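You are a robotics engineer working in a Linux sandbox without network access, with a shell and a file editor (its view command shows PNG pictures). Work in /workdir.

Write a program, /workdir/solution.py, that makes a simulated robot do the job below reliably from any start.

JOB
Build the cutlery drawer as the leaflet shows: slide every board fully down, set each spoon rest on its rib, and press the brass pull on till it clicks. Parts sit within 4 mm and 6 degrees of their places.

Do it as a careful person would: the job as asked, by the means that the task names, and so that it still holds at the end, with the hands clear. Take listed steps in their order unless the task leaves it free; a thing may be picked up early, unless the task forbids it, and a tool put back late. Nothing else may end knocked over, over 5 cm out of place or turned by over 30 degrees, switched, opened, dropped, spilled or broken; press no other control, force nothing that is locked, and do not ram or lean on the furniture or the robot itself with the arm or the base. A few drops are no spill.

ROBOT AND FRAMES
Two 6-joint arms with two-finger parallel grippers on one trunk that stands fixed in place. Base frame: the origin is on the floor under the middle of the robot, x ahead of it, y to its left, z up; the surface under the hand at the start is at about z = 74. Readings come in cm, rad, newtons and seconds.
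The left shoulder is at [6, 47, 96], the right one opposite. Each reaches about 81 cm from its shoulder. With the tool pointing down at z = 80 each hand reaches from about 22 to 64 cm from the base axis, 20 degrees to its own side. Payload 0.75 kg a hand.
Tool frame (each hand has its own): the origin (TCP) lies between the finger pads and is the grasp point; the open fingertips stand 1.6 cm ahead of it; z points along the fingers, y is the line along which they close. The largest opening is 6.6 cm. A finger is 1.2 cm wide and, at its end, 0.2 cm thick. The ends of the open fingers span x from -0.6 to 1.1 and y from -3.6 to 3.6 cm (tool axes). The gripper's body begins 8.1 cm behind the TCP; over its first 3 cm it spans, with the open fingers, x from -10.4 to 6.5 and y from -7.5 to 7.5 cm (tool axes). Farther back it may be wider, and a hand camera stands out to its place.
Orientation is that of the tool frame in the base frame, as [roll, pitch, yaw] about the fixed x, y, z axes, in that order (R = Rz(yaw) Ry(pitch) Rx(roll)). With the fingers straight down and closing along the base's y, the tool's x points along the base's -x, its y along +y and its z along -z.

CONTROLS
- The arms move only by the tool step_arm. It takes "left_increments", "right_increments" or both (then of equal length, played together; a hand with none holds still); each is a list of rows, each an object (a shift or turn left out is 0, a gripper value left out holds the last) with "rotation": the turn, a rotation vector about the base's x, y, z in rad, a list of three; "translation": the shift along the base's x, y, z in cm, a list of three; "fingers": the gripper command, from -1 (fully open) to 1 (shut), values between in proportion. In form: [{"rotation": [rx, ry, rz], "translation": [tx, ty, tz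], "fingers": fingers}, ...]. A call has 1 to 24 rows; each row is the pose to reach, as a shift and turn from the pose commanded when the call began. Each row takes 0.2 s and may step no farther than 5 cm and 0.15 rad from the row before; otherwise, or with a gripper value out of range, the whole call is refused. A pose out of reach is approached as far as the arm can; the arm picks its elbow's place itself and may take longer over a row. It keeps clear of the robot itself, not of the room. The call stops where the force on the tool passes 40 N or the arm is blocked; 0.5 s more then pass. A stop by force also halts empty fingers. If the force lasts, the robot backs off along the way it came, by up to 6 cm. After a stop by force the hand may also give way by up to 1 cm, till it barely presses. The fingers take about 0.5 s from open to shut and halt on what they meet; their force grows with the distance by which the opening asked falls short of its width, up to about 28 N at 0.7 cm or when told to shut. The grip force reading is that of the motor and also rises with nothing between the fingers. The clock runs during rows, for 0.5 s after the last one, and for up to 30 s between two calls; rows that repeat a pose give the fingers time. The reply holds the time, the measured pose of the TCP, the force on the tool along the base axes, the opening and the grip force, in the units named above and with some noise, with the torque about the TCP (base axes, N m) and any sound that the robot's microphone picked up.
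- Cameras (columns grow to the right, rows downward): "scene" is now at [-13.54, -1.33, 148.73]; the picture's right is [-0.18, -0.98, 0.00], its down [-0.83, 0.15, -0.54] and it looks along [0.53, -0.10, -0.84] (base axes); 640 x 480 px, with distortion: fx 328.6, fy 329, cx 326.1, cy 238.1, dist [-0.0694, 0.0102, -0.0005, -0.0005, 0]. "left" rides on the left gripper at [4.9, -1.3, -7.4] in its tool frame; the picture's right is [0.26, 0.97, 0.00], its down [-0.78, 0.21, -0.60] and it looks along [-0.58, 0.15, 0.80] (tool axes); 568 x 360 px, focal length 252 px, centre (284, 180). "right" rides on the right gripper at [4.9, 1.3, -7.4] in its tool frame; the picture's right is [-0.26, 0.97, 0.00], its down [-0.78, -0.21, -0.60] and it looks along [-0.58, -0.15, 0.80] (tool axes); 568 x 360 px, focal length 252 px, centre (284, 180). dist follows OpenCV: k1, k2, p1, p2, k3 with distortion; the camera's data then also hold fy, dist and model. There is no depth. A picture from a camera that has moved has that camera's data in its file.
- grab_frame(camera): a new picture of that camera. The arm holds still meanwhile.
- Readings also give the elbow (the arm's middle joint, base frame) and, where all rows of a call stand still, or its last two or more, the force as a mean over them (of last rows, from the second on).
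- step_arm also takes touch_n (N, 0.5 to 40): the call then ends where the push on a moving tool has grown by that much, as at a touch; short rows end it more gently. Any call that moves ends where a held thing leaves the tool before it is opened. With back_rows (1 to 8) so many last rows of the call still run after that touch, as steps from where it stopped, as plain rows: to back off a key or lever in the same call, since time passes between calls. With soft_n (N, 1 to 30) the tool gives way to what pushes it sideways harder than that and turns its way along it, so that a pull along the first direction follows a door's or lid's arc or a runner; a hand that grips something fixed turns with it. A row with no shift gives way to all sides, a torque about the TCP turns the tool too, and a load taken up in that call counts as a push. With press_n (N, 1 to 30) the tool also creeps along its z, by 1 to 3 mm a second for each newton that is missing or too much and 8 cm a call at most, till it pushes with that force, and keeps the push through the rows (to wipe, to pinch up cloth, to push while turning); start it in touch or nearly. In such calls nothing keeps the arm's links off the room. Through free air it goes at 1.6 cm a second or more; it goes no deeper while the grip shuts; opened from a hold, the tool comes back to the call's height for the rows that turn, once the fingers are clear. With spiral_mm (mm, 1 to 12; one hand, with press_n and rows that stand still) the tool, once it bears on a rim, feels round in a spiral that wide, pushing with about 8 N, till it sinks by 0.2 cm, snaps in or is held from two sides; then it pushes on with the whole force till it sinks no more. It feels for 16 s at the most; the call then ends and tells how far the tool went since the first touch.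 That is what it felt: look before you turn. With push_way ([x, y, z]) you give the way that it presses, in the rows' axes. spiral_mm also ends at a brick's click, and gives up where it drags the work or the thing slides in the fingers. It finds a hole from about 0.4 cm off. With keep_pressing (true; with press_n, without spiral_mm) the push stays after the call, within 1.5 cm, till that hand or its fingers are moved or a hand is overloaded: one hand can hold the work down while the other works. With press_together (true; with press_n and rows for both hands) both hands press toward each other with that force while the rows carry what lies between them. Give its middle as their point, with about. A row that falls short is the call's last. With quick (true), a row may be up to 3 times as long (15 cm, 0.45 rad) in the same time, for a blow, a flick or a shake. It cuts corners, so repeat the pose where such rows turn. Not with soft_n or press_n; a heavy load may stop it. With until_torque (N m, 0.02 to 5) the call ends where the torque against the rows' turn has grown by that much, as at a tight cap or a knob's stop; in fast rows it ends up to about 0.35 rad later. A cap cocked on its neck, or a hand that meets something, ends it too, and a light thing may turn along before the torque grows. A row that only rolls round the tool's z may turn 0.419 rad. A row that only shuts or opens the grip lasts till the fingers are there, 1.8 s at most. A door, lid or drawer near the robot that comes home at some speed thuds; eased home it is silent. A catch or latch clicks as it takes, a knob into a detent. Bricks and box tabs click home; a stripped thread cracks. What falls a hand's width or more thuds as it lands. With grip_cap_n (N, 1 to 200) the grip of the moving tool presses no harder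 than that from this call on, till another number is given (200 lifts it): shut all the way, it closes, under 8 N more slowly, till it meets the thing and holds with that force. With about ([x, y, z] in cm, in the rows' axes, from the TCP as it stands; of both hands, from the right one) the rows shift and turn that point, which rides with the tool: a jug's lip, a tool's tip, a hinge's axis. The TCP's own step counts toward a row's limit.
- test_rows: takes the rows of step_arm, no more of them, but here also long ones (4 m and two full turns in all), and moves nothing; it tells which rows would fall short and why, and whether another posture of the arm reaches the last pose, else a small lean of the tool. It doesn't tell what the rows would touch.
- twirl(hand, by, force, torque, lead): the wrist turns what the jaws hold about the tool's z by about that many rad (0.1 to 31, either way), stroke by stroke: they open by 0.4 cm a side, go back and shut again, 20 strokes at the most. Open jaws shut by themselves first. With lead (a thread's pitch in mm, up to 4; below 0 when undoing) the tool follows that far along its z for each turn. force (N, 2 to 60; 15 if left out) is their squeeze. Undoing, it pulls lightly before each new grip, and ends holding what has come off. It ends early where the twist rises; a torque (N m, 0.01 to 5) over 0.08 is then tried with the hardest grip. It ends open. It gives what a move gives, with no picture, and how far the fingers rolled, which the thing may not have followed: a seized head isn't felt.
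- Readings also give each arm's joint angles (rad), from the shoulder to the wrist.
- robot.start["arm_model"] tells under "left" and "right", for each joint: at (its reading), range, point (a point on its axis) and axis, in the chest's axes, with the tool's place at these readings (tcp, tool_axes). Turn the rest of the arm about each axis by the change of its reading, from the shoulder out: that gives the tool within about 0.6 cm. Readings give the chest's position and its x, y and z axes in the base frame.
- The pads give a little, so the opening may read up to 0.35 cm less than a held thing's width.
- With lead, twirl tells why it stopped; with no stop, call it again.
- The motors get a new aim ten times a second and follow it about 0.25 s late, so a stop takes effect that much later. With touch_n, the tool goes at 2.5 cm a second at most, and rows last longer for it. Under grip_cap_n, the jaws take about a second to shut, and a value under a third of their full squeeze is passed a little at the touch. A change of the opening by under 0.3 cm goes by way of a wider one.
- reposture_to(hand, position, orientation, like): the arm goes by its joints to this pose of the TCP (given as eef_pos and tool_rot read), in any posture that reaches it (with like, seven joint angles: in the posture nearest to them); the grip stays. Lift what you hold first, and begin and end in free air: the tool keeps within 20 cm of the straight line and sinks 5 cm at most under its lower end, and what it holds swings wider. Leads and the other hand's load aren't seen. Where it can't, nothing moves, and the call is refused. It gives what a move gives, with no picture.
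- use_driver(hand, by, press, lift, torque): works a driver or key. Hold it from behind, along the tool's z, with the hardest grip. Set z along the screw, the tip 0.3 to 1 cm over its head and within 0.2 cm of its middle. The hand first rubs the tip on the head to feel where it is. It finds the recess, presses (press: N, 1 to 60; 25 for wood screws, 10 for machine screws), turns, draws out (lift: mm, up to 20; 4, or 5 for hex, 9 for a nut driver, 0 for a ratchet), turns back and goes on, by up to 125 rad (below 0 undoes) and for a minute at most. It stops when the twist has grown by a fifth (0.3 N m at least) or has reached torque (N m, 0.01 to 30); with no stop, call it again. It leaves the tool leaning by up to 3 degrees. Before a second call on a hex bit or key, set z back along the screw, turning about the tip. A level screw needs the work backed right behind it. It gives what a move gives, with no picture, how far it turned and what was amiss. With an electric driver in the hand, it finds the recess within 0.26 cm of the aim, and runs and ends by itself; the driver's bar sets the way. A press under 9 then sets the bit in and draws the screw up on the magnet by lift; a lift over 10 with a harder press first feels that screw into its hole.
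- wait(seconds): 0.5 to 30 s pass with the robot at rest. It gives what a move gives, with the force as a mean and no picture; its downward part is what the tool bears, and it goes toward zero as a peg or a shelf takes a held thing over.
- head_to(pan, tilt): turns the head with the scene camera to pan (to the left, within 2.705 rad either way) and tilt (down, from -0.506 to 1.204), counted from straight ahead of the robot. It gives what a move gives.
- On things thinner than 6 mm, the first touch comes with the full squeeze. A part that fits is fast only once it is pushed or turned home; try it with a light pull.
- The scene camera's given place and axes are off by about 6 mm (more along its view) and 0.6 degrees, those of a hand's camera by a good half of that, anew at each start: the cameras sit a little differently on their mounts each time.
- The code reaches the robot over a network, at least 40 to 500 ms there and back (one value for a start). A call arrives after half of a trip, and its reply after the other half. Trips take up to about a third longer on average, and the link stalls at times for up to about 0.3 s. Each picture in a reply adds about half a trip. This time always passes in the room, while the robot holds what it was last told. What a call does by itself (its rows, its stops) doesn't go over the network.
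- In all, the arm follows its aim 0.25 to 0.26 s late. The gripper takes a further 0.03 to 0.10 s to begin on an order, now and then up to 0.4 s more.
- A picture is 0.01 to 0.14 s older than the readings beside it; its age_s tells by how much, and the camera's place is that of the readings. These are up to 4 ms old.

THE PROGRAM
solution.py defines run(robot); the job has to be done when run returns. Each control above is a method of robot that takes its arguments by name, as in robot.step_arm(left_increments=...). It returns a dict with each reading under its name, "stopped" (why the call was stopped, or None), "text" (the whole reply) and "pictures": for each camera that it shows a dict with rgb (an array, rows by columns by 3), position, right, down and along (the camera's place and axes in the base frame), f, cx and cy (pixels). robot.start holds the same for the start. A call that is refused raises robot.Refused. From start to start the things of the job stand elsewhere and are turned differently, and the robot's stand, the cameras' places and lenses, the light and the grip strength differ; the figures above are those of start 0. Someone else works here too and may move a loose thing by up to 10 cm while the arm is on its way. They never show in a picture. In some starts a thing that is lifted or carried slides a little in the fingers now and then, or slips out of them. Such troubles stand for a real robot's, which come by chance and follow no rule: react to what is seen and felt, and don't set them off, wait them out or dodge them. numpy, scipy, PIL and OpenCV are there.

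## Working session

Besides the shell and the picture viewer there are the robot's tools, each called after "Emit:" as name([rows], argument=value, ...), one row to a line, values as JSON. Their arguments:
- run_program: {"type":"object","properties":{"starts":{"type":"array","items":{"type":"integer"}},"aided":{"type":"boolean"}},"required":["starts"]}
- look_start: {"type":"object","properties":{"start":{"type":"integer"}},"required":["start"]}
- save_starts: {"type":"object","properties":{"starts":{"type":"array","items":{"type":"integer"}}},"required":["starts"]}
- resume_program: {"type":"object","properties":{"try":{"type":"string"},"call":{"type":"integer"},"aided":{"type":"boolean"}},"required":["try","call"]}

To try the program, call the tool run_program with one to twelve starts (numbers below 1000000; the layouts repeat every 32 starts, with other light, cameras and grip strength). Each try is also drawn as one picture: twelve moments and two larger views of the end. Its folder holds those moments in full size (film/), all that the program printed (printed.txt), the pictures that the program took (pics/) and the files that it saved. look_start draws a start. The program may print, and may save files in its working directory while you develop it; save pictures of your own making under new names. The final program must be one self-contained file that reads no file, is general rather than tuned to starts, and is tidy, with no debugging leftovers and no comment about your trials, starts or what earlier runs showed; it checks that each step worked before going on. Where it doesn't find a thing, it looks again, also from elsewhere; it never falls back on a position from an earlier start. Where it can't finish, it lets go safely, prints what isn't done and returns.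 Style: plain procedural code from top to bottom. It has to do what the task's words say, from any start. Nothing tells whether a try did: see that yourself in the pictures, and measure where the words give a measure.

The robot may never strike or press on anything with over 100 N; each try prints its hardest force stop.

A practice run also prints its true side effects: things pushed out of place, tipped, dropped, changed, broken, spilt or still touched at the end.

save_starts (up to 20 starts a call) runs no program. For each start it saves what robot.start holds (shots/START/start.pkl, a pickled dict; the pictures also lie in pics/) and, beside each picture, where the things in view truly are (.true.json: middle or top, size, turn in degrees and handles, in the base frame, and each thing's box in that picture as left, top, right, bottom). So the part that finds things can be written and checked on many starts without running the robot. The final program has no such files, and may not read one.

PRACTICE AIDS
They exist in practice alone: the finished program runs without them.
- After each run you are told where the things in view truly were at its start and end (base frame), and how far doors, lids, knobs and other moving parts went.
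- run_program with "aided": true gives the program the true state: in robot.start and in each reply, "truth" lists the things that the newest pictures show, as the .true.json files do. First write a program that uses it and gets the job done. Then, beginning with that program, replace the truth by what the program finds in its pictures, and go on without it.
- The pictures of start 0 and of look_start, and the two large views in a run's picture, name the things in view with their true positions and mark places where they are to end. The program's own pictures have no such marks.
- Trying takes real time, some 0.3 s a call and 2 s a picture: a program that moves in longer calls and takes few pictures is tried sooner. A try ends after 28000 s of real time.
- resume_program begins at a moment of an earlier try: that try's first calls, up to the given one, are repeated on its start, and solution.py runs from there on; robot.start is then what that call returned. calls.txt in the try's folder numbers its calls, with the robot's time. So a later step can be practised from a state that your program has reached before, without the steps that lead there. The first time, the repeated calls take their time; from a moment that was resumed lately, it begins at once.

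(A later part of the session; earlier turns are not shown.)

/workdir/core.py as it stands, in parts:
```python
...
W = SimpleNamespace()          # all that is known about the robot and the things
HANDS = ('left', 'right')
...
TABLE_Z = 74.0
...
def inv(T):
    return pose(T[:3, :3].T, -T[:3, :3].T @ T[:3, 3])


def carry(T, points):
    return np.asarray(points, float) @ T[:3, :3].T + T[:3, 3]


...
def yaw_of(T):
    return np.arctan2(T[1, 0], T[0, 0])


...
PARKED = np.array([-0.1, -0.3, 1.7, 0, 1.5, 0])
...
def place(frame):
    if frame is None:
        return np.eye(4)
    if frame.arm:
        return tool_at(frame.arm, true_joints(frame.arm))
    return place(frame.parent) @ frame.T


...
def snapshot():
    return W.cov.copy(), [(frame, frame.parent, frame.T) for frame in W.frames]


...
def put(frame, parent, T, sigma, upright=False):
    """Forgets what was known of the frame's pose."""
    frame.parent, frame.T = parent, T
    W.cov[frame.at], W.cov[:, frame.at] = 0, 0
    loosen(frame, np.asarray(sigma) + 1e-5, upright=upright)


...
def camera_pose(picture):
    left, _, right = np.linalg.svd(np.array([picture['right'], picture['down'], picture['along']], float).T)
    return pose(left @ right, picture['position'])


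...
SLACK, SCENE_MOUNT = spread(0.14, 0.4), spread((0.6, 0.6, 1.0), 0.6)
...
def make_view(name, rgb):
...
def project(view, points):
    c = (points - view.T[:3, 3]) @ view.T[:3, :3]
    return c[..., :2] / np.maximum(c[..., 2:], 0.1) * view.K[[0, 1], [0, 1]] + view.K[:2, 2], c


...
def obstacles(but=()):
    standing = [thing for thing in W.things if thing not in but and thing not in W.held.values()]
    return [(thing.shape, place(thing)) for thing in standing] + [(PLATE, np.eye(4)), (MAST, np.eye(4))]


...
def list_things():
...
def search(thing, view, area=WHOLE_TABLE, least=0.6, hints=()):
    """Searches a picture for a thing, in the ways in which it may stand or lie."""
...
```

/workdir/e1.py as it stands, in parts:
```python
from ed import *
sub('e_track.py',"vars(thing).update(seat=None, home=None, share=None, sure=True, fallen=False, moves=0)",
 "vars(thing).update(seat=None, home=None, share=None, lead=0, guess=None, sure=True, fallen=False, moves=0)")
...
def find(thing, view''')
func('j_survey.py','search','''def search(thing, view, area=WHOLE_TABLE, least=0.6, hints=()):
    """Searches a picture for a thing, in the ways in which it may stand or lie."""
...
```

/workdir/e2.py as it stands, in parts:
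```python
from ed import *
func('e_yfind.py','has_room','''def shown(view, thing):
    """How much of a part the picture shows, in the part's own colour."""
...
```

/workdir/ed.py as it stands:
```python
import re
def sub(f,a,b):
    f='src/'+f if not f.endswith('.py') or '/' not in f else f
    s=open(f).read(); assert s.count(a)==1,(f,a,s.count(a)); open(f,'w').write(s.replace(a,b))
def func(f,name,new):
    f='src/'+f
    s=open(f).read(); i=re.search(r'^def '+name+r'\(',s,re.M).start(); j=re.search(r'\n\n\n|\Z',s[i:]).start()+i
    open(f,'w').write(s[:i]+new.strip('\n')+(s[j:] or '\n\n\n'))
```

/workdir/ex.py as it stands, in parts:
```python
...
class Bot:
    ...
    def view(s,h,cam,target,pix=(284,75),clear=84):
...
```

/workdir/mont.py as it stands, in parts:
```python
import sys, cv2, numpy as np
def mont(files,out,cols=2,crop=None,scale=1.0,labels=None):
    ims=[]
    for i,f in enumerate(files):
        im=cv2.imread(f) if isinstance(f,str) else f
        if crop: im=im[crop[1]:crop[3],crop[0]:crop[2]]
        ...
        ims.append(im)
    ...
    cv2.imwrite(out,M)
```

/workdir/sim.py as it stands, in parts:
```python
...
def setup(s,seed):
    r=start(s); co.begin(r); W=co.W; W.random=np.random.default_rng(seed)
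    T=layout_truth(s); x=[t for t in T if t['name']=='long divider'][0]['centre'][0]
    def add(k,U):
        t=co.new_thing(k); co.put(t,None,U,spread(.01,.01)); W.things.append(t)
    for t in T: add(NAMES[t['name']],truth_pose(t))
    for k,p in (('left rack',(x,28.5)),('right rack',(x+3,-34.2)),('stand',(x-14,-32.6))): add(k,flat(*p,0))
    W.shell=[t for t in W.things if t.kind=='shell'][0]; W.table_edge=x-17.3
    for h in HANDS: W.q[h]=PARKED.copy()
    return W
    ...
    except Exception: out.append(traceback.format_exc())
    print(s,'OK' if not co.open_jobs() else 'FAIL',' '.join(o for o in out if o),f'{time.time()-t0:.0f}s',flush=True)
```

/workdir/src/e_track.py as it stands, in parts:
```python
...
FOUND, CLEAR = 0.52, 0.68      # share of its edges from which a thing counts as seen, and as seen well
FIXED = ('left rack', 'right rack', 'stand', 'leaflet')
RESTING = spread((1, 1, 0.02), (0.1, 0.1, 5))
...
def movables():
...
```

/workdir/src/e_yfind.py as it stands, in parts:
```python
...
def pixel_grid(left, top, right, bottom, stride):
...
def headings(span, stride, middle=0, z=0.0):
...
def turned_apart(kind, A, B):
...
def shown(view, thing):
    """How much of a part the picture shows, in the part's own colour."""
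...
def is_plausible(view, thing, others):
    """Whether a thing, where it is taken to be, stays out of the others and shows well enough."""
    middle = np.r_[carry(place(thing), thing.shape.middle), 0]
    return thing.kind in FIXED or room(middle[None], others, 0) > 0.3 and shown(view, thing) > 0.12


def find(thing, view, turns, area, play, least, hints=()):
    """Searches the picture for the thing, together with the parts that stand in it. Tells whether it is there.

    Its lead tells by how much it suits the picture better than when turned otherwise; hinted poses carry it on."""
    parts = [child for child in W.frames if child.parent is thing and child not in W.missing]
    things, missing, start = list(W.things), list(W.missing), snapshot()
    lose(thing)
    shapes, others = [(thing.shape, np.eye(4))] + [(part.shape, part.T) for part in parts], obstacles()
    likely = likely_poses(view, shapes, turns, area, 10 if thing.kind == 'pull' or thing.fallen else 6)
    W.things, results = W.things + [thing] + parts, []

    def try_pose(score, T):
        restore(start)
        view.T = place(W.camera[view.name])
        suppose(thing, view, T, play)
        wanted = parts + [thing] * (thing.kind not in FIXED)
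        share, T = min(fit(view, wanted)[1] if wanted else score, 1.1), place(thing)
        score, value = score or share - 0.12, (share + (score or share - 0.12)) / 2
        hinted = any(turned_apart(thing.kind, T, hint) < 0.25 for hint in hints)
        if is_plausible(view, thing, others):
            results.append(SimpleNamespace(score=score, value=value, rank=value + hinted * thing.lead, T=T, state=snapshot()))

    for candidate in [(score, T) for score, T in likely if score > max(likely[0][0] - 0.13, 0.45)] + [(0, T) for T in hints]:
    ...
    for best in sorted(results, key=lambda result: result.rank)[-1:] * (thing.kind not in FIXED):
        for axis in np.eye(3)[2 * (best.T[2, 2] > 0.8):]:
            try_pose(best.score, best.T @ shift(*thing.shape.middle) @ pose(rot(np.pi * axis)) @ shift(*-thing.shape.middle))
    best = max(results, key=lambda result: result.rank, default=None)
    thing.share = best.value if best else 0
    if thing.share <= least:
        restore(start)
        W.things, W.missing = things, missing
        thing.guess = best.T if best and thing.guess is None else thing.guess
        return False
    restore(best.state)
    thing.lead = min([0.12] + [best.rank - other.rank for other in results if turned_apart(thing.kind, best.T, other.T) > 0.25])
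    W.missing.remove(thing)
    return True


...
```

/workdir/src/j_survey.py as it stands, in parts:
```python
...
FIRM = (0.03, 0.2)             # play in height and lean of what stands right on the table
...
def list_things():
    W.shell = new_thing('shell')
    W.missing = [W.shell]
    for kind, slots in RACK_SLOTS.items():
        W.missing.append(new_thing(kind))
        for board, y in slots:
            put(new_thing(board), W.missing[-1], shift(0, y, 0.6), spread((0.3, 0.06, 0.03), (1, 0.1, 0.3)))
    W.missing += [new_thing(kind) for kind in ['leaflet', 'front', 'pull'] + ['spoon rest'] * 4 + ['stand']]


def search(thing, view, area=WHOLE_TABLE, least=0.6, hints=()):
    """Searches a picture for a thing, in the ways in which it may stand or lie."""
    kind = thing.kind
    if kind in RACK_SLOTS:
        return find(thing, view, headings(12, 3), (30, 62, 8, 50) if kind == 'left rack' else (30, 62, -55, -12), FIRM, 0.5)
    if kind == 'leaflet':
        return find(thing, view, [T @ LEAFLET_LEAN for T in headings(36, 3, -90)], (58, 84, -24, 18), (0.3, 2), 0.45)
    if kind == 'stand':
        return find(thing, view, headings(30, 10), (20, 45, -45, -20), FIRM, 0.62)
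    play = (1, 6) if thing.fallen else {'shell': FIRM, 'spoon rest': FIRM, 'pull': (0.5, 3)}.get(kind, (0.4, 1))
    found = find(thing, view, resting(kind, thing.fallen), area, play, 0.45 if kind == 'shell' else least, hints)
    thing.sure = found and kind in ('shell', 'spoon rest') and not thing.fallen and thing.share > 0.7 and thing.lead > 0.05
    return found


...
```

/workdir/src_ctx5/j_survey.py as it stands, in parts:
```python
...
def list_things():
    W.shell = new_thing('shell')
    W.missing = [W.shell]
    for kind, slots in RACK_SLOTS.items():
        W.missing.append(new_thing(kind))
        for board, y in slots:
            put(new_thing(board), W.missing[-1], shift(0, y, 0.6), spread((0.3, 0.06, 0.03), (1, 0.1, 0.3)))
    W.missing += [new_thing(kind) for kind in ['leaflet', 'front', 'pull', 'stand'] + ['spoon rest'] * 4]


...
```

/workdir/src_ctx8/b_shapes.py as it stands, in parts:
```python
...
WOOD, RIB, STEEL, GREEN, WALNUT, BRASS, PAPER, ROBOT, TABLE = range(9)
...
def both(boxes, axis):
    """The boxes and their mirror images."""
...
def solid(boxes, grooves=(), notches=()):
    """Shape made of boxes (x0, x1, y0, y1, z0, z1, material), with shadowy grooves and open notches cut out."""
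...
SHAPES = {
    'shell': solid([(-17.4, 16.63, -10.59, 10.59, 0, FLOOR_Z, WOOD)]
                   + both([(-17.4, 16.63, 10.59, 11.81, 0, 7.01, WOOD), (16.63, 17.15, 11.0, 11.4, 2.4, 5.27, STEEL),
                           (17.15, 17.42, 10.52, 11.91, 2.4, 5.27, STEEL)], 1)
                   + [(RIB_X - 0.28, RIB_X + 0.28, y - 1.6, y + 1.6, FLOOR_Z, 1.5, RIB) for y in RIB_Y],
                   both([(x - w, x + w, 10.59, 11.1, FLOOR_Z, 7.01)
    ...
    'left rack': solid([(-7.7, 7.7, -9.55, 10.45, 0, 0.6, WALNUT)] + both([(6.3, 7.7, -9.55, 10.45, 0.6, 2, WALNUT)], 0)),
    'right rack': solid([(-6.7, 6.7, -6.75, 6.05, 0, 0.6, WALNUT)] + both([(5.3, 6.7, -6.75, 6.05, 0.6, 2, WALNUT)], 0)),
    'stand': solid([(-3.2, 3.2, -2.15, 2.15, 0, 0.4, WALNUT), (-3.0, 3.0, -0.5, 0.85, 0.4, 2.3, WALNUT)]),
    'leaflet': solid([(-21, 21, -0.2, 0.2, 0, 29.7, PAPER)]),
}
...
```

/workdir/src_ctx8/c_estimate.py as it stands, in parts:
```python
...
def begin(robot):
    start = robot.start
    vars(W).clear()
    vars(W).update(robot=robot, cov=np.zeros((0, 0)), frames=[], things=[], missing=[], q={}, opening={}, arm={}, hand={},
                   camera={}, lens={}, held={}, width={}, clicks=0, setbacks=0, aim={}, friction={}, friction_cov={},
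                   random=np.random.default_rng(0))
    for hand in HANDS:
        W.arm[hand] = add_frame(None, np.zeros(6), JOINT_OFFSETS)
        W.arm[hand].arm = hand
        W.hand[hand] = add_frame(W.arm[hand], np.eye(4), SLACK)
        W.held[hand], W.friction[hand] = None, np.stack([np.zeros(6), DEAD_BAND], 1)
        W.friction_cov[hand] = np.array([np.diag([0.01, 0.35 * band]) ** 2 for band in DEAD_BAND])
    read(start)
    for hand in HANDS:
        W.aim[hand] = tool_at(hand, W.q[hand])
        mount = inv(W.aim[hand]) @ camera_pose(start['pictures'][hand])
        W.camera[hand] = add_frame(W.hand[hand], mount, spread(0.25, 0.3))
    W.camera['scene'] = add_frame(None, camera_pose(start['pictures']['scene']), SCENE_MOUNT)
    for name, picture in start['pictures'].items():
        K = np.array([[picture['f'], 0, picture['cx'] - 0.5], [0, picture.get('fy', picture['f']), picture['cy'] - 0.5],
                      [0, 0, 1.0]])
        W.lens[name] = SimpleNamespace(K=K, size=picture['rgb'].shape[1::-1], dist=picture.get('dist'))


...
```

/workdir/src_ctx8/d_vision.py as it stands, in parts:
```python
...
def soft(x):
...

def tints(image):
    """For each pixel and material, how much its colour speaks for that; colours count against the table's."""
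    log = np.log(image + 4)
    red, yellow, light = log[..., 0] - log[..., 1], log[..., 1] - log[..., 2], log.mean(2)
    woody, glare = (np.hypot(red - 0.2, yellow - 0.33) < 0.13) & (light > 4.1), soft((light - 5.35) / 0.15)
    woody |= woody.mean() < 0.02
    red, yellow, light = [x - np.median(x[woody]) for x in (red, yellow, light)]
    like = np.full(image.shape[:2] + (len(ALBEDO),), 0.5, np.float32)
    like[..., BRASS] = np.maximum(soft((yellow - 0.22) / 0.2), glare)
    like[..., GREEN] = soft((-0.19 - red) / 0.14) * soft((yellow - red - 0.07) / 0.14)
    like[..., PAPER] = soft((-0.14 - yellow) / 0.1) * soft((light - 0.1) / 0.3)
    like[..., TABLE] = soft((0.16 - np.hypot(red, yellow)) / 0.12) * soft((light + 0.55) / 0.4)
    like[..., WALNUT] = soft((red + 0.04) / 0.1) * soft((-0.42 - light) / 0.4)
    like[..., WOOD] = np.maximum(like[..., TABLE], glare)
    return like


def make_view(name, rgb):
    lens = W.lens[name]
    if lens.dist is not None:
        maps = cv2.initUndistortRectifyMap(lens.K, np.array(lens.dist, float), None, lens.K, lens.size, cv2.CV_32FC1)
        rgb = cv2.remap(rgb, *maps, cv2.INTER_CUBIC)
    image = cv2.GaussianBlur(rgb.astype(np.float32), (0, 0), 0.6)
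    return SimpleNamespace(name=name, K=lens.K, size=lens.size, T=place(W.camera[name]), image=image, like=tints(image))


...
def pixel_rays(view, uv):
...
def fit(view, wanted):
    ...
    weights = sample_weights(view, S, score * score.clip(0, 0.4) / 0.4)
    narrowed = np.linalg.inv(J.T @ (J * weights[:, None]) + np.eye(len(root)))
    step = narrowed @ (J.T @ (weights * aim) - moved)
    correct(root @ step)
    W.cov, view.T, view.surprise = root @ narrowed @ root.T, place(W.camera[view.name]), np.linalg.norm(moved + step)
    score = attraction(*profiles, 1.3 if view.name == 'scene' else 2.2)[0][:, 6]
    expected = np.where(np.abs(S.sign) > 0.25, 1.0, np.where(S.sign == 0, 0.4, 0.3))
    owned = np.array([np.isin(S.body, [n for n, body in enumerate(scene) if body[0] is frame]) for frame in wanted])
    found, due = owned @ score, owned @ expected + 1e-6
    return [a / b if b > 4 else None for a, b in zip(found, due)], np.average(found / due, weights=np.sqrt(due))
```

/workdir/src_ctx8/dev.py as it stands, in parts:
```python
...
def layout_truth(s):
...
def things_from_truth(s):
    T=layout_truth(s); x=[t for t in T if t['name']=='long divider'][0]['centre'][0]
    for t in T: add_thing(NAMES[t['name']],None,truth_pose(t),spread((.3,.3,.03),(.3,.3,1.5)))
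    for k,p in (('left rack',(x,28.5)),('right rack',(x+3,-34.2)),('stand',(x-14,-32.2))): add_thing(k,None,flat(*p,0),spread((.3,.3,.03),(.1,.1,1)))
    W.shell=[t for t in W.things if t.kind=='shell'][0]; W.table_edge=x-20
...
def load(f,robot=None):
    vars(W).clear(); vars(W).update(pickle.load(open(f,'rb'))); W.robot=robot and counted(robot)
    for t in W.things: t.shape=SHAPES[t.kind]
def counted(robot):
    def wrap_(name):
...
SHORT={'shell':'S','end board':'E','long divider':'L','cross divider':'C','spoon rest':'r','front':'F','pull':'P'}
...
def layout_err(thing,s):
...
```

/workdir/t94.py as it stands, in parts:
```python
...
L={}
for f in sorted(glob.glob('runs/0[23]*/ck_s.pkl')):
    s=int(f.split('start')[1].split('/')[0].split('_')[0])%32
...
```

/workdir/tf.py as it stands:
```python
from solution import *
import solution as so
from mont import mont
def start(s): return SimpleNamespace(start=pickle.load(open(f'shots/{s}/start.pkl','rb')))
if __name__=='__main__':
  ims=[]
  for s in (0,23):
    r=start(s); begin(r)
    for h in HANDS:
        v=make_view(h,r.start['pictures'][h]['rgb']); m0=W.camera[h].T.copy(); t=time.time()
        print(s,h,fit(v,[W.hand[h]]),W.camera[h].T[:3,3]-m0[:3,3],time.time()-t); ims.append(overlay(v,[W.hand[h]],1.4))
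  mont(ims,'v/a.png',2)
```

View /workdir/v/a.png

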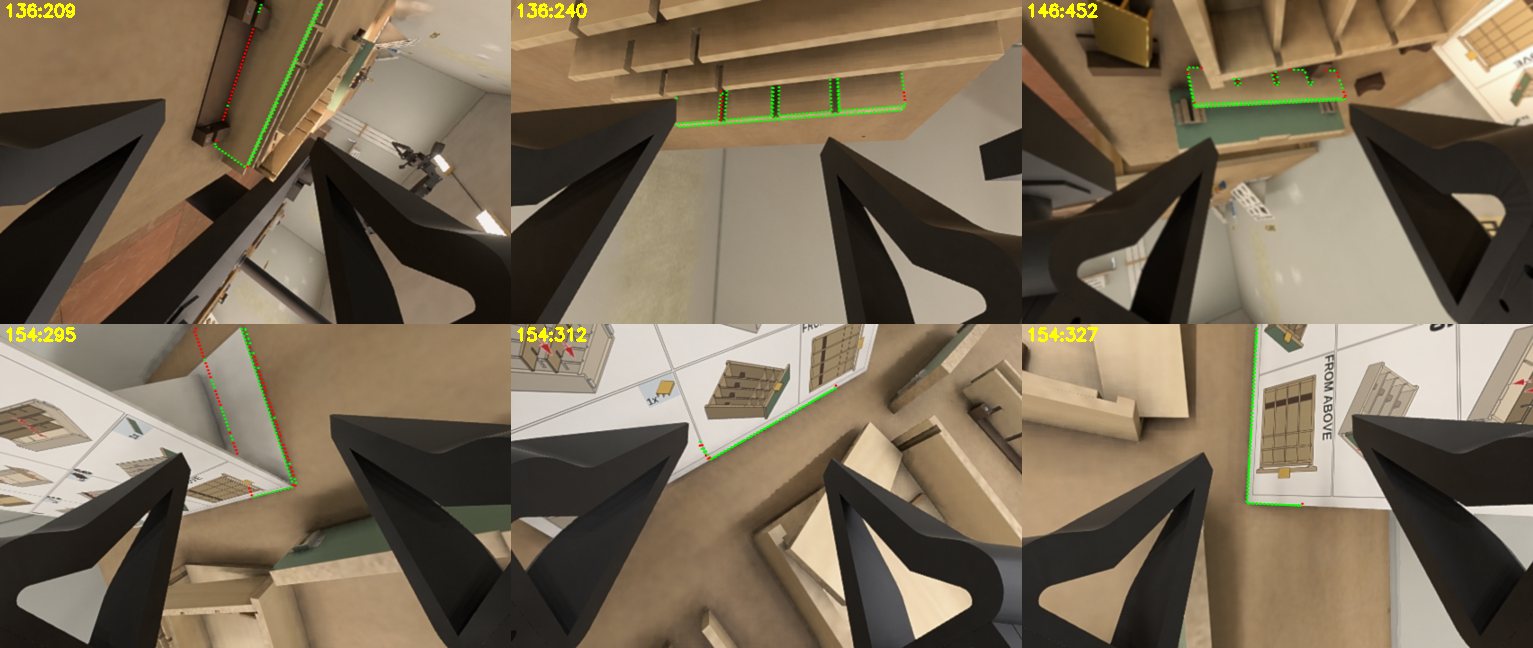

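```bash
cd /workdir && cat > e3.py <<'E'
from ed import *
sub('e_yfind.py',"shown(view, thing) > 0.12","shown(view, thing) > 0.27")
sub('d_vision.py',"""    found, due = owned @ score, owned @ expected + 1e-6
""","""    found, due, view.found = owned @ score, owned @ expected + 1e-6, score.sum()
""")
sub('e_yfind.py',"""        score, value = score or share - 0.12, (share + (score or share - 0.12)) / 2
        hinted = any(turned_apart(thing.kind, T, hint) < 0.25 for hint in hints)
        if is_plausible(view, thing, others):
            results.append(SimpleNamespace(score=score, value=value, rank=value + hinted * thing.lead, T=T, state=snapshot()))
""","""        score, hinted = score or share - 0.12, any(turned_apart(thing.kind, T, hint) < 0.25 for hint in hints)
        if share > 0 and is_plausible(view, thing, others):
            rank = (share + score) / 2 + hinted * thing.lead + (0.15 * np.log(view.found + 1) if wanted else 0)
            results.append(SimpleNamespace(score=score, value=(share + score) / 2, rank=rank, T=T, state=snapshot()))
""")
E
python e3.py && ./mk.sh && python t96.py 136:209 136:240 146:452 154:295 154:312 154:327; python t97.py
```

```text
136:209 end board 1 True 0.76/0.12 [50.3 32.8 74.8] 2 1.0 2.1s 0.8
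136:240 end board 1 True 0.88/0.09 [49.9 32.2 74.7] 0 1.0 1.5s 0.55
146:452 cross divider 1 True 0.79/0.12 [ 42.4 -33.7  74.7] 179 1.0 0.7s 0.77
154:295 end board 1 False 0.00/0.03 [ 76.3 -17.2  75.2] 175 0.19 1.5s False
154:312 end board 1 False 0.55/0.03 [65.8  1.7 74.3] 87 -0.05 2.1s False
154:327 end board 1 False 0.00/0.03 [65.7 -4.7 74.4] 87 0.17 2.2s False
front 1.04/0.12/0.66/-0° 0.82/0.11/0.97/-0° 1.01/0.12/0.77/-0° 0.95/0.12/0.84/-0° 0.90/0.10/0.94/-1° 0.89/0.12/0.97/-1° 0.90/0.10/0.89/-0° 0.95/0.12/0.91/0° 0.95/0.12/0.94/1° 0.92/0.12/0.95/-0° 0.95/0.12/0.73/-1° 0.79/0.07/0.95/-0° 0.86/0.12/0.96/-1° 1.00/0.12/0.64/-1° 0.86/0.12/0.99/-1° 1.04/0.12/0.70/-0° 0.95/0.12/0.81/1° 1.03/0.12/0.94/-1° 0.92/0.12/0.63/-1° 0.92/0.12/0.74/-2° 0.99/0.12/0.75/0° 1.03/0.12/0.63/-1° 0.98/0.12/0.57/-0° 0.95/0.12/0.68/-1° 1.02/0.12/0.80/0° 1.01/0.12/0.92/-1°
pull 0.94/0.07/0.93/-3° 0.92/0.09/1.00/-1° 0.87/0.10/0.93/-1° 0.85/0.09/0.91/-0° 0.99/0.12/0.94/-1° 0.90/0.09/0.89/-0° 1.04/0.12/0.92/-3° 0.90/0.10/0.97/-1° 1.03/0.12/0.97/-0° 0.95/0.09/0.55/-0° 0.99/0.06/0.98/0° 0.93/0.04/0.66/1° 0.91/0.06/0.92/0° 0.94/0.11/0.95/-1° 0.94/0.12/0.85/-0° 0.58/0.03/0.00/180° 0.91/0.12/0.58/2°
shell 0.56/0.12/0.93/-1°
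spoon rest 0.92/0.12/0.98/-0° 0.78/0.12/0.88/-2° 0.92/0.12/0.61/0° 0.84/0.12/0.70/-1° 0.95/0.12/0.99/0° 0.90/0.12/0.80/0° 0.88/0.12/0.94/-1° 0.85/0.12/0.86/-1° 0.87/0.12/0.92/-2° 0.81/0.12/0.96/0° 0.91/0.12/0.96/-0° 0.96/0.12/0.65/-1° 0.91/0.12/0.54/-1° 0.91/0.12/0.97/0° 0.83/0.12/0.94/-1°
```

```bash
cd /workdir && python - <<'E'
from ed import *
sub('e_yfind.py',"thing.guess = best.T if best and thing.guess is None else thing.guess","thing.guess = likely[0][1] if likely and thing.guess is None else thing.guess")
E
./mk.sh; cat > t98.py <<'E'
from tf import *
import glob
so.P=lambda *a:None
for d in sys.argv[1:]:
    load(d+'/ck_s.pkl'); del W.calls; s=int(d.split('start')[1]); W.layout=s
    f=sorted(glob.glob(d+'/pics/0*_scene.png'))[1]; pic=json.load(open(f[:-3]+'json'))
    W.frames=W.frames[:7]; W.cov=W.cov[:42,:42]; W.things=[]
    for h in HANDS: W.q[h]=PARKED.copy()
    put(W.camera['scene'],None,camera_pose(pic),SCENE_MOUNT)
    v=make_view('scene',cv2.imread(f)[:,:,::-1].copy()); list_things(); t0=time.time()
    for least in (0.75,0.6):
        for thing in list(W.missing): search(thing,v,least=least if thing.kind=='spoon rest' else 0.6)
    print(s,s%32,' '.join(SHORT[t.kind]+('!' if t.sure else '')+layout_err(t,s) for t in W.things if t.kind in ('shell','front','pull','spoon rest')),'MISS',[(t.kind,t.guess is not None and t.guess[:2,3].round(0).tolist()) for t in W.missing],f'{time.time()-t0:.0f}s',flush=True)
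E
(OMP_NUM_THREADS=1 python t98.py runs/033_* > o1.txt 2>&1 &) ; OMP_NUM_THREADS=1 python t98.py runs/032_* > o2.txt 2>&1; sleep 20; cat o1.txt o2.txt | cut -c1-210
```

```text
133 5 S!9,-15,0,-1° F4,-17,1,-1° P-11,-9,4,178° r!7,-14,-0,-0° r!6,-16,-0,5° r!6,-17,0,3° r!7,-17,0,4° MISS [] 27s
134 6 S!5,-8,0,-0° F8,-12,-4,-0° P9,-11,-1,1° r!6,-9,-0,-1° r!8,-13,0,-3° r14,-14,-0,-1° MISS [('spoon rest', [26.0, -31.0])] 24s
136 8 S!7,-5,0,-0° F12,-10,-5,-0° P4,-10,-0,2° r!6,-8,0,-1° r4,-7,0,3° r!8,-9,0,2° MISS [('spoon rest', [67.0, -49.0]), ('stand', [36.0, -32.0])] 31s
137 9 S!2,11,0,1° F13,5,-6,1° P7,7,-0,1° r!9,9,0,-0° r!8,9,0,-1° r!8,11,0,1° MISS [('spoon rest', [50.0, -54.0])] 17s
140 12 S!11,7,0,-0° F10,12,2,-0° P11,8,0,1° r13,9,-0,-0° r13,8,0,-4° r10,10,0,-28° r!12,9,0,1° MISS [] 17s
145 17 S!15,-8,0,-1° F13,-10,-3,-1° P18,-18,-16,-2° r11,-7,0,1° r!16,-11,0,-9° r!10,-7,0,-0° r7,-22,-0,72° MISS [] 15s
146 18 S7,-2,0,1° F17,-9,-7,0° P14,-3,3,0° r!11,-4,-0,3° r!11,-4,0,1° r12,-3,0,2° r!15,-4,0,0° MISS [] 25s
149 21 S!4,-5,0,-1° F7,-8,-4,-0° P7,-8,-9,2° r!3,-6,0,-1° r6,-8,0,1° r!6,-7,0,0° r!5,-5,0,-0° MISS [] 23s
151 23 S-2,10,0,0° F5,6,-7,0° P4,6,-10,2° r!2,11,0,-0° r-0,11,0,10° r!1,10,0,2° r!1,13,0,4° MISS [('stand', [26.0, -31.0])] 20s
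154 26 S!1,2,0,-0° F-1,3,0,1° P-7,-3,-2,100° r2,3,0,-4° r!2,4,-0,-5° r!2,4,0,2° r2,-1,0,-20° MISS [] 20s
155 27 S!9,1,0,0° F16,-0,-4,1° P12,-20,-1,179° r!13,2,0,2° r!14,1,0,3° r!12,3,0,12° MISS [('spoon rest', [36.0, -31.0])] 23s
157 29 S8,1,0,0° F11,-1,-4,0° P13,-3,-10,1° r!9,1,0,-2° r!12,2,0,-4° r!10,1,0,2° r14,0,0,-2° MISS [] 21s
104 8 S6,-3,0,0° F11,-9,-5,0° P4,-6,0,1° r7,-7,0,1° r9,-7,-0,4° r!1,1,0,29° r!-43,176,0,62° MISS [] 19s
106 10 S6,3,0,0° F13,-1,-5,0° P14,-3,-11,4° r!11,1,0,1° r!10,1,0,4° r12,4,0,0° r!14,3,0,9° MISS [] 18s
111 15 S!-6,9,0,0° F-3,14,2,0° P-22,15,1,-180° r!-3,9,-0,1° r-3,8,0,1° r!-0,8,0,2° r!-3,10,-0,-8° MISS [] 25s
114 18 S!7,-8,0,-0° F7,-10,-3,-1° P-9,-5,-4,178° r!4,-8,-0,-1° r!4,-9,-0,0° r!8,-12,0,0° r!8,-10,0,-0° MISS [] 22s
115 19 S!11,3,0,1° F19,-2,-5,1° P12,0,1,0° r!12,-0,0,-0° r13,0,-0,-1° r!16,-0,-0,0° r!17,2,0,-2° MISS [] 22s
119 23 S!2,13,0,1° F10,12,-4,1° P10,8,-10,3° r!10,16,-0,2° r!9,12,0,2° r!9,13,0,9° r6,11,0,-15° MISS [] 20s
121 25 S!6,-6,0,-0° F15,-11,-4,0° P11,-10,1,-1° r!7,-7,0,0° r9,-10,0,-1° r!8,-9,0,2° r!14,-12,0,1° MISS [] 18s
126 30 S!3,1,0,0° F5,0,1,-1° P4,1,-0,2° r!5,0,-0,-1° r4,-1,0,1° r!7,-2,-0,-1° MISS [('spoon rest', [61.0, -21.0])] 28s
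36 4 S!8,2,0,0° F14,-1,-4,0° P-3,-15,1,-178° r!14,0,0,3° r!13,1,0,0° r!15,2,0,1° r!12,0,0,3° MISS [] 24s
8 8 S!8,-0,0,-0° F15,-6,-6,0° P7,-4,0,-1° r!10,-3,0,-1° r!12,-4,-0,3° r7,-2,0,5° MISS [('spoon rest', [39.0, -50.0]), ('stand', [36.0, -32.0])] 24s
98 2 F2,-7,1,-1° P2,-5,2,-5° r!1,-5,-0,-2° r!2,-4,-0,-6° r!6,-5,0,-0° r!-0,-5,0,1° MISS [('shell', [42.0, -4.0])] 25s
99 3 S!13,-3,0,-0° F11,-7,1,-1° P11,-5,1,-2° r!12,-2,0,-7° r!11,-4,0,-0° r12,-5,0,-1° r!15,-5,0,8° MISS [] 20s
```

```bash
cd /workdir && cat > t99.py <<'E'
from tf import *
import glob
o=[]
for f in sorted(glob.glob('runs/03[23]*/ck_s.pkl')):
    load(f); k={t.kind:t for t in W.things}
    if 'stand' in k:
        c=[t for t in W.things if t.kind=='cross divider'][0]
        T=inv(place(k['right rack']))@place(k['stand']); o.append(np.r_[T[:2,3],np.degrees(yaw_of(T)),place(k['right rack'])[:2,3],np.degrees(yaw_of(place(k['right rack'])))])
o=np.array(o); print(np.median(o,0),o.std(0))
for s in (10,17,21,23,29): print([ (t['centre'],t['yaw']) for t in layout_truth(s) if t['name']=='edge pull'])
E
python t99.py; grep "find scene shell" runs/032_start98/log.txt | head -3; sed -i 's/^so.P=.*/so.P=(lambda *a:None) if not os.environ.get("V") else print/' t98.py; V=1 python t98.py runs/032_start98 | grep shell | cut -c1-100
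```

```text
[-16.76   2.35   4.76  42.27 -34.23  -0.16] [0.33 0.16 4.89 3.53 0.35 0.43]
[([25.5, -33.0, 75.8], -90.0)]
[([25.5, -33.0, 75.8], -90.0)]
[([25.5, -33.0, 75.8], -90.0)]
[([25.5, -33.0, 75.8], -90.0)]
[([25.5, -33.0, 75.8], -90.0)]
[10]   find scene shell 0.74/0.12 True [42. -4.] 4,0,0,-1°
[1651]   find scene shell 0.85/0.12 True [37. -7.] -49,-31,0,5°
[1692]   find scene shell 0.85/0.12 True [37. -7.] -49,-31,0,5°
  find scene shell 0.00/0.00 False [0. 0.] 
  find scene shell 0.00/0.00 False [0. 0.] 
98 2 F2,-7,1,-1° P2,-5,2,-5° r!1,-5,-0,-2° r!2,-4,-0,-6° r!6,-5,0,-0° r!-0,-5,0,1° MISS [('shell', [
```

```bash
cd /workdir && cat > t100.py <<'E'
from tf import *
import glob
def rel(image):
    log = np.log(image + 4)
    red, yellow, light = log[..., 0] - log[..., 1], log[..., 1] - log[..., 2], log.mean(2)
    woody = (np.hypot(red - 0.2, yellow - 0.33) < 0.13) & (light > 4.1); w=woody.mean()
    woody |= woody.mean() < 0.02
    return np.dstack([x - np.median(x[woody]) for x in (red, yellow, light)]),w
for d in sorted(glob.glob('runs/03[23]*')):
    load(d+'/ck_s.pkl'); f=sorted(glob.glob(d+'/pics/0*_scene.png'))[1]
    v=make_view('scene',cv2.imread(f)[:,:,::-1].copy()); R,w=rel(v.image); o=[]
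    for T,pts in ((place(W.shell),[(x,y,.9) for x in range(-6,14,2) for y in range(-6,7,2)]),([place(t) for t in W.things if t.kind=='leaflet'][0],[(x,0,z) for x in range(-19,20,2) for z in (1,10,19)])):
        uv=project(v,carry(T,pts))[0].astype(int); o.append(np.median(R[uv[:,1],uv[:,0]],0))
    print(d[-8:],*o,f'{w:.2f} {shown(v,W.shell):.2f}')
E
python t100.py
```

```text
start104 [-0.09 -0.06  0.37] [-0.15 -0.22  0.46] 0.25 0.90
start106 [-0.05 -0.06  0.32] [-0.13 -0.22  0.41] 0.25 1.00
start111 [-0.06 -0.07  0.4 ] [-0.16 -0.24  0.57] 0.30 0.93
start114 [-0.06 -0.06  0.42] [-0.15 -0.24  0.55] 0.32 0.98
start115 [-0.06 -0.06  0.35] [-0.15 -0.23  0.49] 0.31 0.98
start119 [-0.01  0.02  0.39] [-0.15 -0.22  0.5 ] 0.23 0.99
start121 [-0.05 -0.07  0.36] [-0.14 -0.23  0.47] 0.26 0.95
start126 [-0.06 -0.07  0.44] [-0.14 -0.24  0.55] 0.29 1.00
_start36 [-0.06 -0.06  0.38] [-0.15 -0.23  0.52] 0.30 0.99
2_start8 [-0.06 -0.07  0.34] [-0.15 -0.24  0.41] 0.26 0.99
_start98 [0.11 0.16 0.5 ] [ 0.02 -0.01  0.64] 0.01 0.15
_start99 [-0.05 -0.06  0.39] [-0.14 -0.23  0.51] 0.28 1.00
start133 [-0.06 -0.05  0.38] [-0.15 -0.23  0.42] 0.29 1.00
start134 [-0.06 -0.06  0.4 ] [-0.15 -0.23  0.51] 0.29 0.96
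start136 [-0.06 -0.07  0.34] [-0.15 -0.23  0.48] 0.29 0.99
start137 [-0.05 -0.04  0.37] [-0.12 -0.21  0.48] 0.23 1.00
start140 [-0.06 -0.05  0.4 ] [-0.15 -0.22  0.52] 0.21 0.97
start145 [-0.05 -0.06  0.38] [-0.13 -0.22  0.48] 0.22 0.99
start146 [-0.02 -0.02  0.3 ] [-0.16 -0.23  0.59] 0.21 0.94
start149 [-0.05 -0.05  0.33] [-0.14 -0.22  0.42] 0.28 1.00
start151 [-0.2  -0.14  0.48] [-0.18 -0.24  0.49] 0.18 0.96
start154 [-0.05 -0.06  0.39] [-0.14 -0.22  0.48] 0.22 0.95
start155 [-0.05 -0.05  0.34] [-0.15 -0.24  0.47] 0.28 0.99
start157 [-0.06 -0.05  0.39] [-0.15 -0.23  0.51] 0.23 1.00
```

```bash
cd /workdir && cat > e4.py <<'E'
from ed import *
sub('d_vision.py','''def tints(image):
    """For each pixel and material, how much its colour speaks for that; colours count against the table's."""
    log = np.log(image + 4)
    red, yellow, light = log[..., 0] - log[..., 1], log[..., 1] - log[..., 2], log.mean(2)
    woody, glare = (np.hypot(red - 0.2, yellow - 0.33) < 0.13) & (light > 4.1), soft((light - 5.35) / 0.15)
''','''def colours(image):
    log = np.log(image + 4)
    return log[..., 0] - log[..., 1], log[..., 1] - log[..., 2], log.mean(2)


def table_tone(view):
    """How red and how yellow a camera shows the table."""
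    uv = pixel_grid(0, 0, *view.size, 4).reshape(-1, 2)
    rays, (red, yellow, light) = pixel_rays(view, uv), colours(view.image[::4, ::4].reshape(1, -1, 3))
    x, y = (view.T[:2, 3] + rays[:, :2] * (TABLE_Z - view.T[2, 3]) / np.minimum(rays[:, 2:], -1e-3)).T
    table = (np.abs(x - 45) < 16) & (np.abs(y) < 55) & (light > np.percentile(light, 90) - 0.9)
    return np.median(red[table]), np.median(yellow[table])


def tints(image, tone):
    """For each pixel and material, how much its colour speaks for that; colours count against the table's."""
    red, yellow, light = colours(image)
    woody, glare = (np.hypot(red - tone[0], yellow - tone[1]) < 0.13) & (light > 4.1), soft((light - 5.35) / 0.15)
''')
sub('d_vision.py','''    return SimpleNamespace(name=name, K=lens.K, size=lens.size, T=place(W.camera[name]), image=image, like=tints(image))
''','''    view = SimpleNamespace(name=name, K=lens.K, size=lens.size, T=place(W.camera[name]), image=image)
    lens.tone = lens.tone or table_tone(view)
    view.like = tints(image, lens.tone)
    return view
''')
sub('c_estimate.py',"dist=picture.get('dist'))","dist=picture.get('dist'), tone=None)")
sub('dev.py',"    for t in W.things: t.shape=SHAPES[t.kind]\ndef counted","    W.things=[t for t in W.things if t.kind!='stand']; W.missing=[t for t in W.missing if t.kind!='stand']\n    for t in W.things: t.shape=SHAPES[t.kind]\n    for l in W.lens.values(): vars(l).setdefault('tone',(.2,.33))\n    for t in W.frames:\n        if t.kind: vars(t).setdefault('guess',None); vars(t).setdefault('lead',0)\ndef counted")
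# the stand is part of the right rack
sub('b_shapes.py',"""    'right rack': solid([(-6.7, 6.7, -6.75, 6.05, 0, 0.6, WALNUT)] + both([(5.3, 6.7, -6.75, 6.05, 0.6, 2, WALNUT)], 0)),
    'stand': solid([(-3.2, 3.2, -2.15, 2.15, 0, 0.4, WALNUT), (-3.0, 3.0, -0.5, 0.85, 0.4, 2.3, WALNUT)]),
""","""    'right rack': solid([(-6.7, 6.7, -6.75, 6.05, 0, 0.6, WALNUT)] + both([(5.3, 6.7, -6.75, 6.05, 0.6, 2, WALNUT)], 0)
                        + [(-20.1, -13.7, 0.1, 4.4, 0, 0.4, WALNUT), (-19.9, -13.9, 1.55, 2.85, 0.4, 2.3, WALNUT)]),
""")
sub('e_track.py',"FIXED = ('left rack', 'right rack', 'stand', 'leaflet')","FIXED = ('left rack', 'right rack', 'leaflet')")
sub('j_survey.py',"""    if kind == 'stand':
        return find(thing, view, headings(30, 10), (20, 45, -45, -20), FIRM, 0.62)
""","")
sub('j_survey.py',"['spoon rest'] * 4 + ['stand']]","['spoon rest'] * 4]")
sub('e_yfind.py',"[(part.shape, part.T) for part in parts], obstacles()","[(part.shape, part.T) for part in parts], [\n        (other.shape, place(other)) for other in movables()]")
E
python e4.py; sed -i "s/,('stand',(x-14,-32.6))//" sim.py;  sed -i "s/,('stand',(x-14,-32.2))//" src/dev.py; ./mk.sh; cat > t101.py <<'E'
from tf import *
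import glob
o=[]
for d in sorted(glob.glob('runs/03[23]*')):
    load(d+'/ck_s.pkl'); r=[]
    for c in ('scene','left','right'):
        f=sorted(glob.glob(d+f'/pics/0*_{c}.png'))[c=='scene']; pic=json.load(open(f[:-3]+'json')); W.lens[c].tone=None
        put(W.camera[c],None,camera_pose(pic),SCENE_MOUNT); v=make_view(c,cv2.imread(f)[:,:,::-1].copy()); r+=W.lens[c].tone
    o.append(r)
o=np.array(o); print(np.percentile(o,[0,10,50,90,100],axis=0))
load('runs/033_start145/ck_s.pkl')
E
python t101.py; grep "find right pull" runs/033_start14[59]/log.txt | head -4; ls runs/033_start145/find00* runs/033_start149/find00* | tr '\n' ' '
```

```text
[[0.03 0.18 0.11 0.24 0.13 0.23]
 [0.16 0.27 0.16 0.25 0.14 0.26]
 [0.21 0.34 0.19 0.33 0.2  0.32]
 [0.26 0.39 0.25 0.37 0.25 0.37]
 [0.27 0.4  0.26 0.4  0.27 0.38]]
runs/033_start145/log.txt:[136]   find right pull 0.31/0.03 False [ 26. -35.] 
runs/033_start145/log.txt:[251]   find right pull 0.00/0.12 False [ 26. -35.] 
runs/033_start145/log.txt:[262]   find right pull 0.35/0.03 False [ 26. -35.] 
runs/033_start145/log.txt:[271]   find right pull 0.82/0.07 True [ 25. -34.] -9,-23,-8,179°
runs/033_start145/find0038.pkl runs/033_start145/find0041.pkl runs/033_start145/find0045.pkl runs/033_start145/find0050.pkl runs/033_start145/find0053.pkl runs/033_start145/find0059.pkl runs/033_start145/find0065.pkl runs/033_start145/find0069.pkl runs/033_start145/find0073.pkl runs/033_start145/find0079.pkl runs/033_start145/find0083.pkl runs/033_start145/find0086.pkl runs/033_start145/find0089.pkl runs/033_start145/find0092.pkl runs/033_start145/find0095.pkl runs/033_start145/find0097.pkl runs/033_start145/find0099.pkl runs/033_start149/find0042.pkl runs/033_start149/find0047.pkl runs/033_start149/find0051.pkl runs/033_start149/find0053.pkl runs/033_start149/find0056.pkl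 runs/033_start149/find0060.pkl runs/033_start149/find0063.pkl runs/033_start149/find0067.pkl runs/033_start149/find0070.pkl runs/033_start149/find0072.pkl runs/033_start149/find0076.pkl runs/033_start149/find0079.pkl runs/033_start149/find0082.pkl runs/033_start149/find0085.pkl runs/033_start149/find0089.pkl runs/033_start149/find0091.pkl 
```

```bash
cd /workdir; ls; wc -l src/*.py; cat mk.sh; cat exp.py | head -30; tail -40 log.txt
```

```text
__pycache__
an.py
bd.py
cal.json
cal.pkl
cal.py
cal2.json
cal2.py
cal2_out.json
calf.py
core.py
d39.pkl
dr.py
dr2.py
drag.npy
e1.py
e2.py
e3.py
e4.py
ed.py
ev.sh
ex.py
exp.py
fk.py
geo.py
kin.py
lay.py
leaflets.pkl
lk.py
mk.sh
mont.py
o1.txt
o2.txt
pics
plot.py
runs
s0.txt
s1.txt
sh.sh
shots
sim.py
simrun
solution.py
src
src_ctx4
src_ctx5
src_ctx6
src_ctx7
src_ctx8
start0
t1.py
t10.py
t100.py
t101.py
t11.py
t12.py
t13.py
t14.py
t2.py
t3.py
t4.py
t5.py
t6.py
t7.py
t8.py
t9.py
t90.py
t91.py
t92.py
t93.py
t94.py
t95.py
t96.py
t97.py
t98.py
t99.py
tf.py
tf2.py
tf3.py
tf4.py
tf5.py
top.txt
v
vis.py
   175 src/a_geometry.py
   160 src/b_shapes.py
   148 src/c_estimate.py
   291 src/d_vision.py
   108 src/dev.py
    97 src/e_track.py
   192 src/e_yfind.py
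   244 src/f_motion.py
   305 src/g_plan.py
   193 src/h_skills.py
   325 src/i_seat.py
   168 src/j_survey.py
   117 src/y_run.py
  2523 total
#!/bin/sh
cd /workdir; cat src/[a-y]_*.py > core.py
if [ "$1" = final ]; then cp core.py solution.py; else cat core.py src/dev.py ${1:-exp.py} > solution.py; fi
def report():
    s=start_number()
    P(' '.join(t.kind[:2]+' '+layout_err(t,s) for t in W.things if t.kind in ('shell','front','pull','spoon rest')))
    P('missing',[t.kind for t in W.missing],'edge',W.table_edge,'offs',[(W.arm[h].T*1000).round(0) for h in HANDS])
_survey,_fit_part,_sits,_begin,_slide,_run=survey,fit_part,sits,begin,slide_shell,run
def begin(robot):
    _begin(robot); W.calls=0; W.robot=counted(robot); W.t0=time.time()
def survey():
    ok=_survey(); report(); save('s'); return ok
def fit_part(way):
    P('WAY',way.part.kind,way.hand,way.seat,way.grip[:3,2:].T.ravel(),f'{way.value:.1f}','real',int(time.time()-W.t0)); W.way=way
    ok=_fit_part(way); save(str(sum(t.seat is not None for t in W.things))+('' if ok else f'f{W.setbacks}')); return ok
def sits(way):
    ok=_sits(way); P('SITS',ok,mm(misfit(way)),f'{way.part.share or 0:.2f}',true_in_shell(way.part) if hasattr(W,'truth') else ''); return ok
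def slide_shell(path):
    ok=_slide(path); P('SHELL',place(W.shell)[:2,3].round(0),round(np.degrees(yaw_of(place(W.shell)))),'goal',path[-1][:2,3].round(0),round(np.degrees(yaw_of(path[-1])))); return ok
def run(robot):
    try: _run(robot)
    except Exception: P('CRASH',traceback.format_exc()); save('crash')
    P('END',[(k,s) for k,s,_ in open_jobs()])tail: cannot open 'log.txt' for reading: No such file or directory
```

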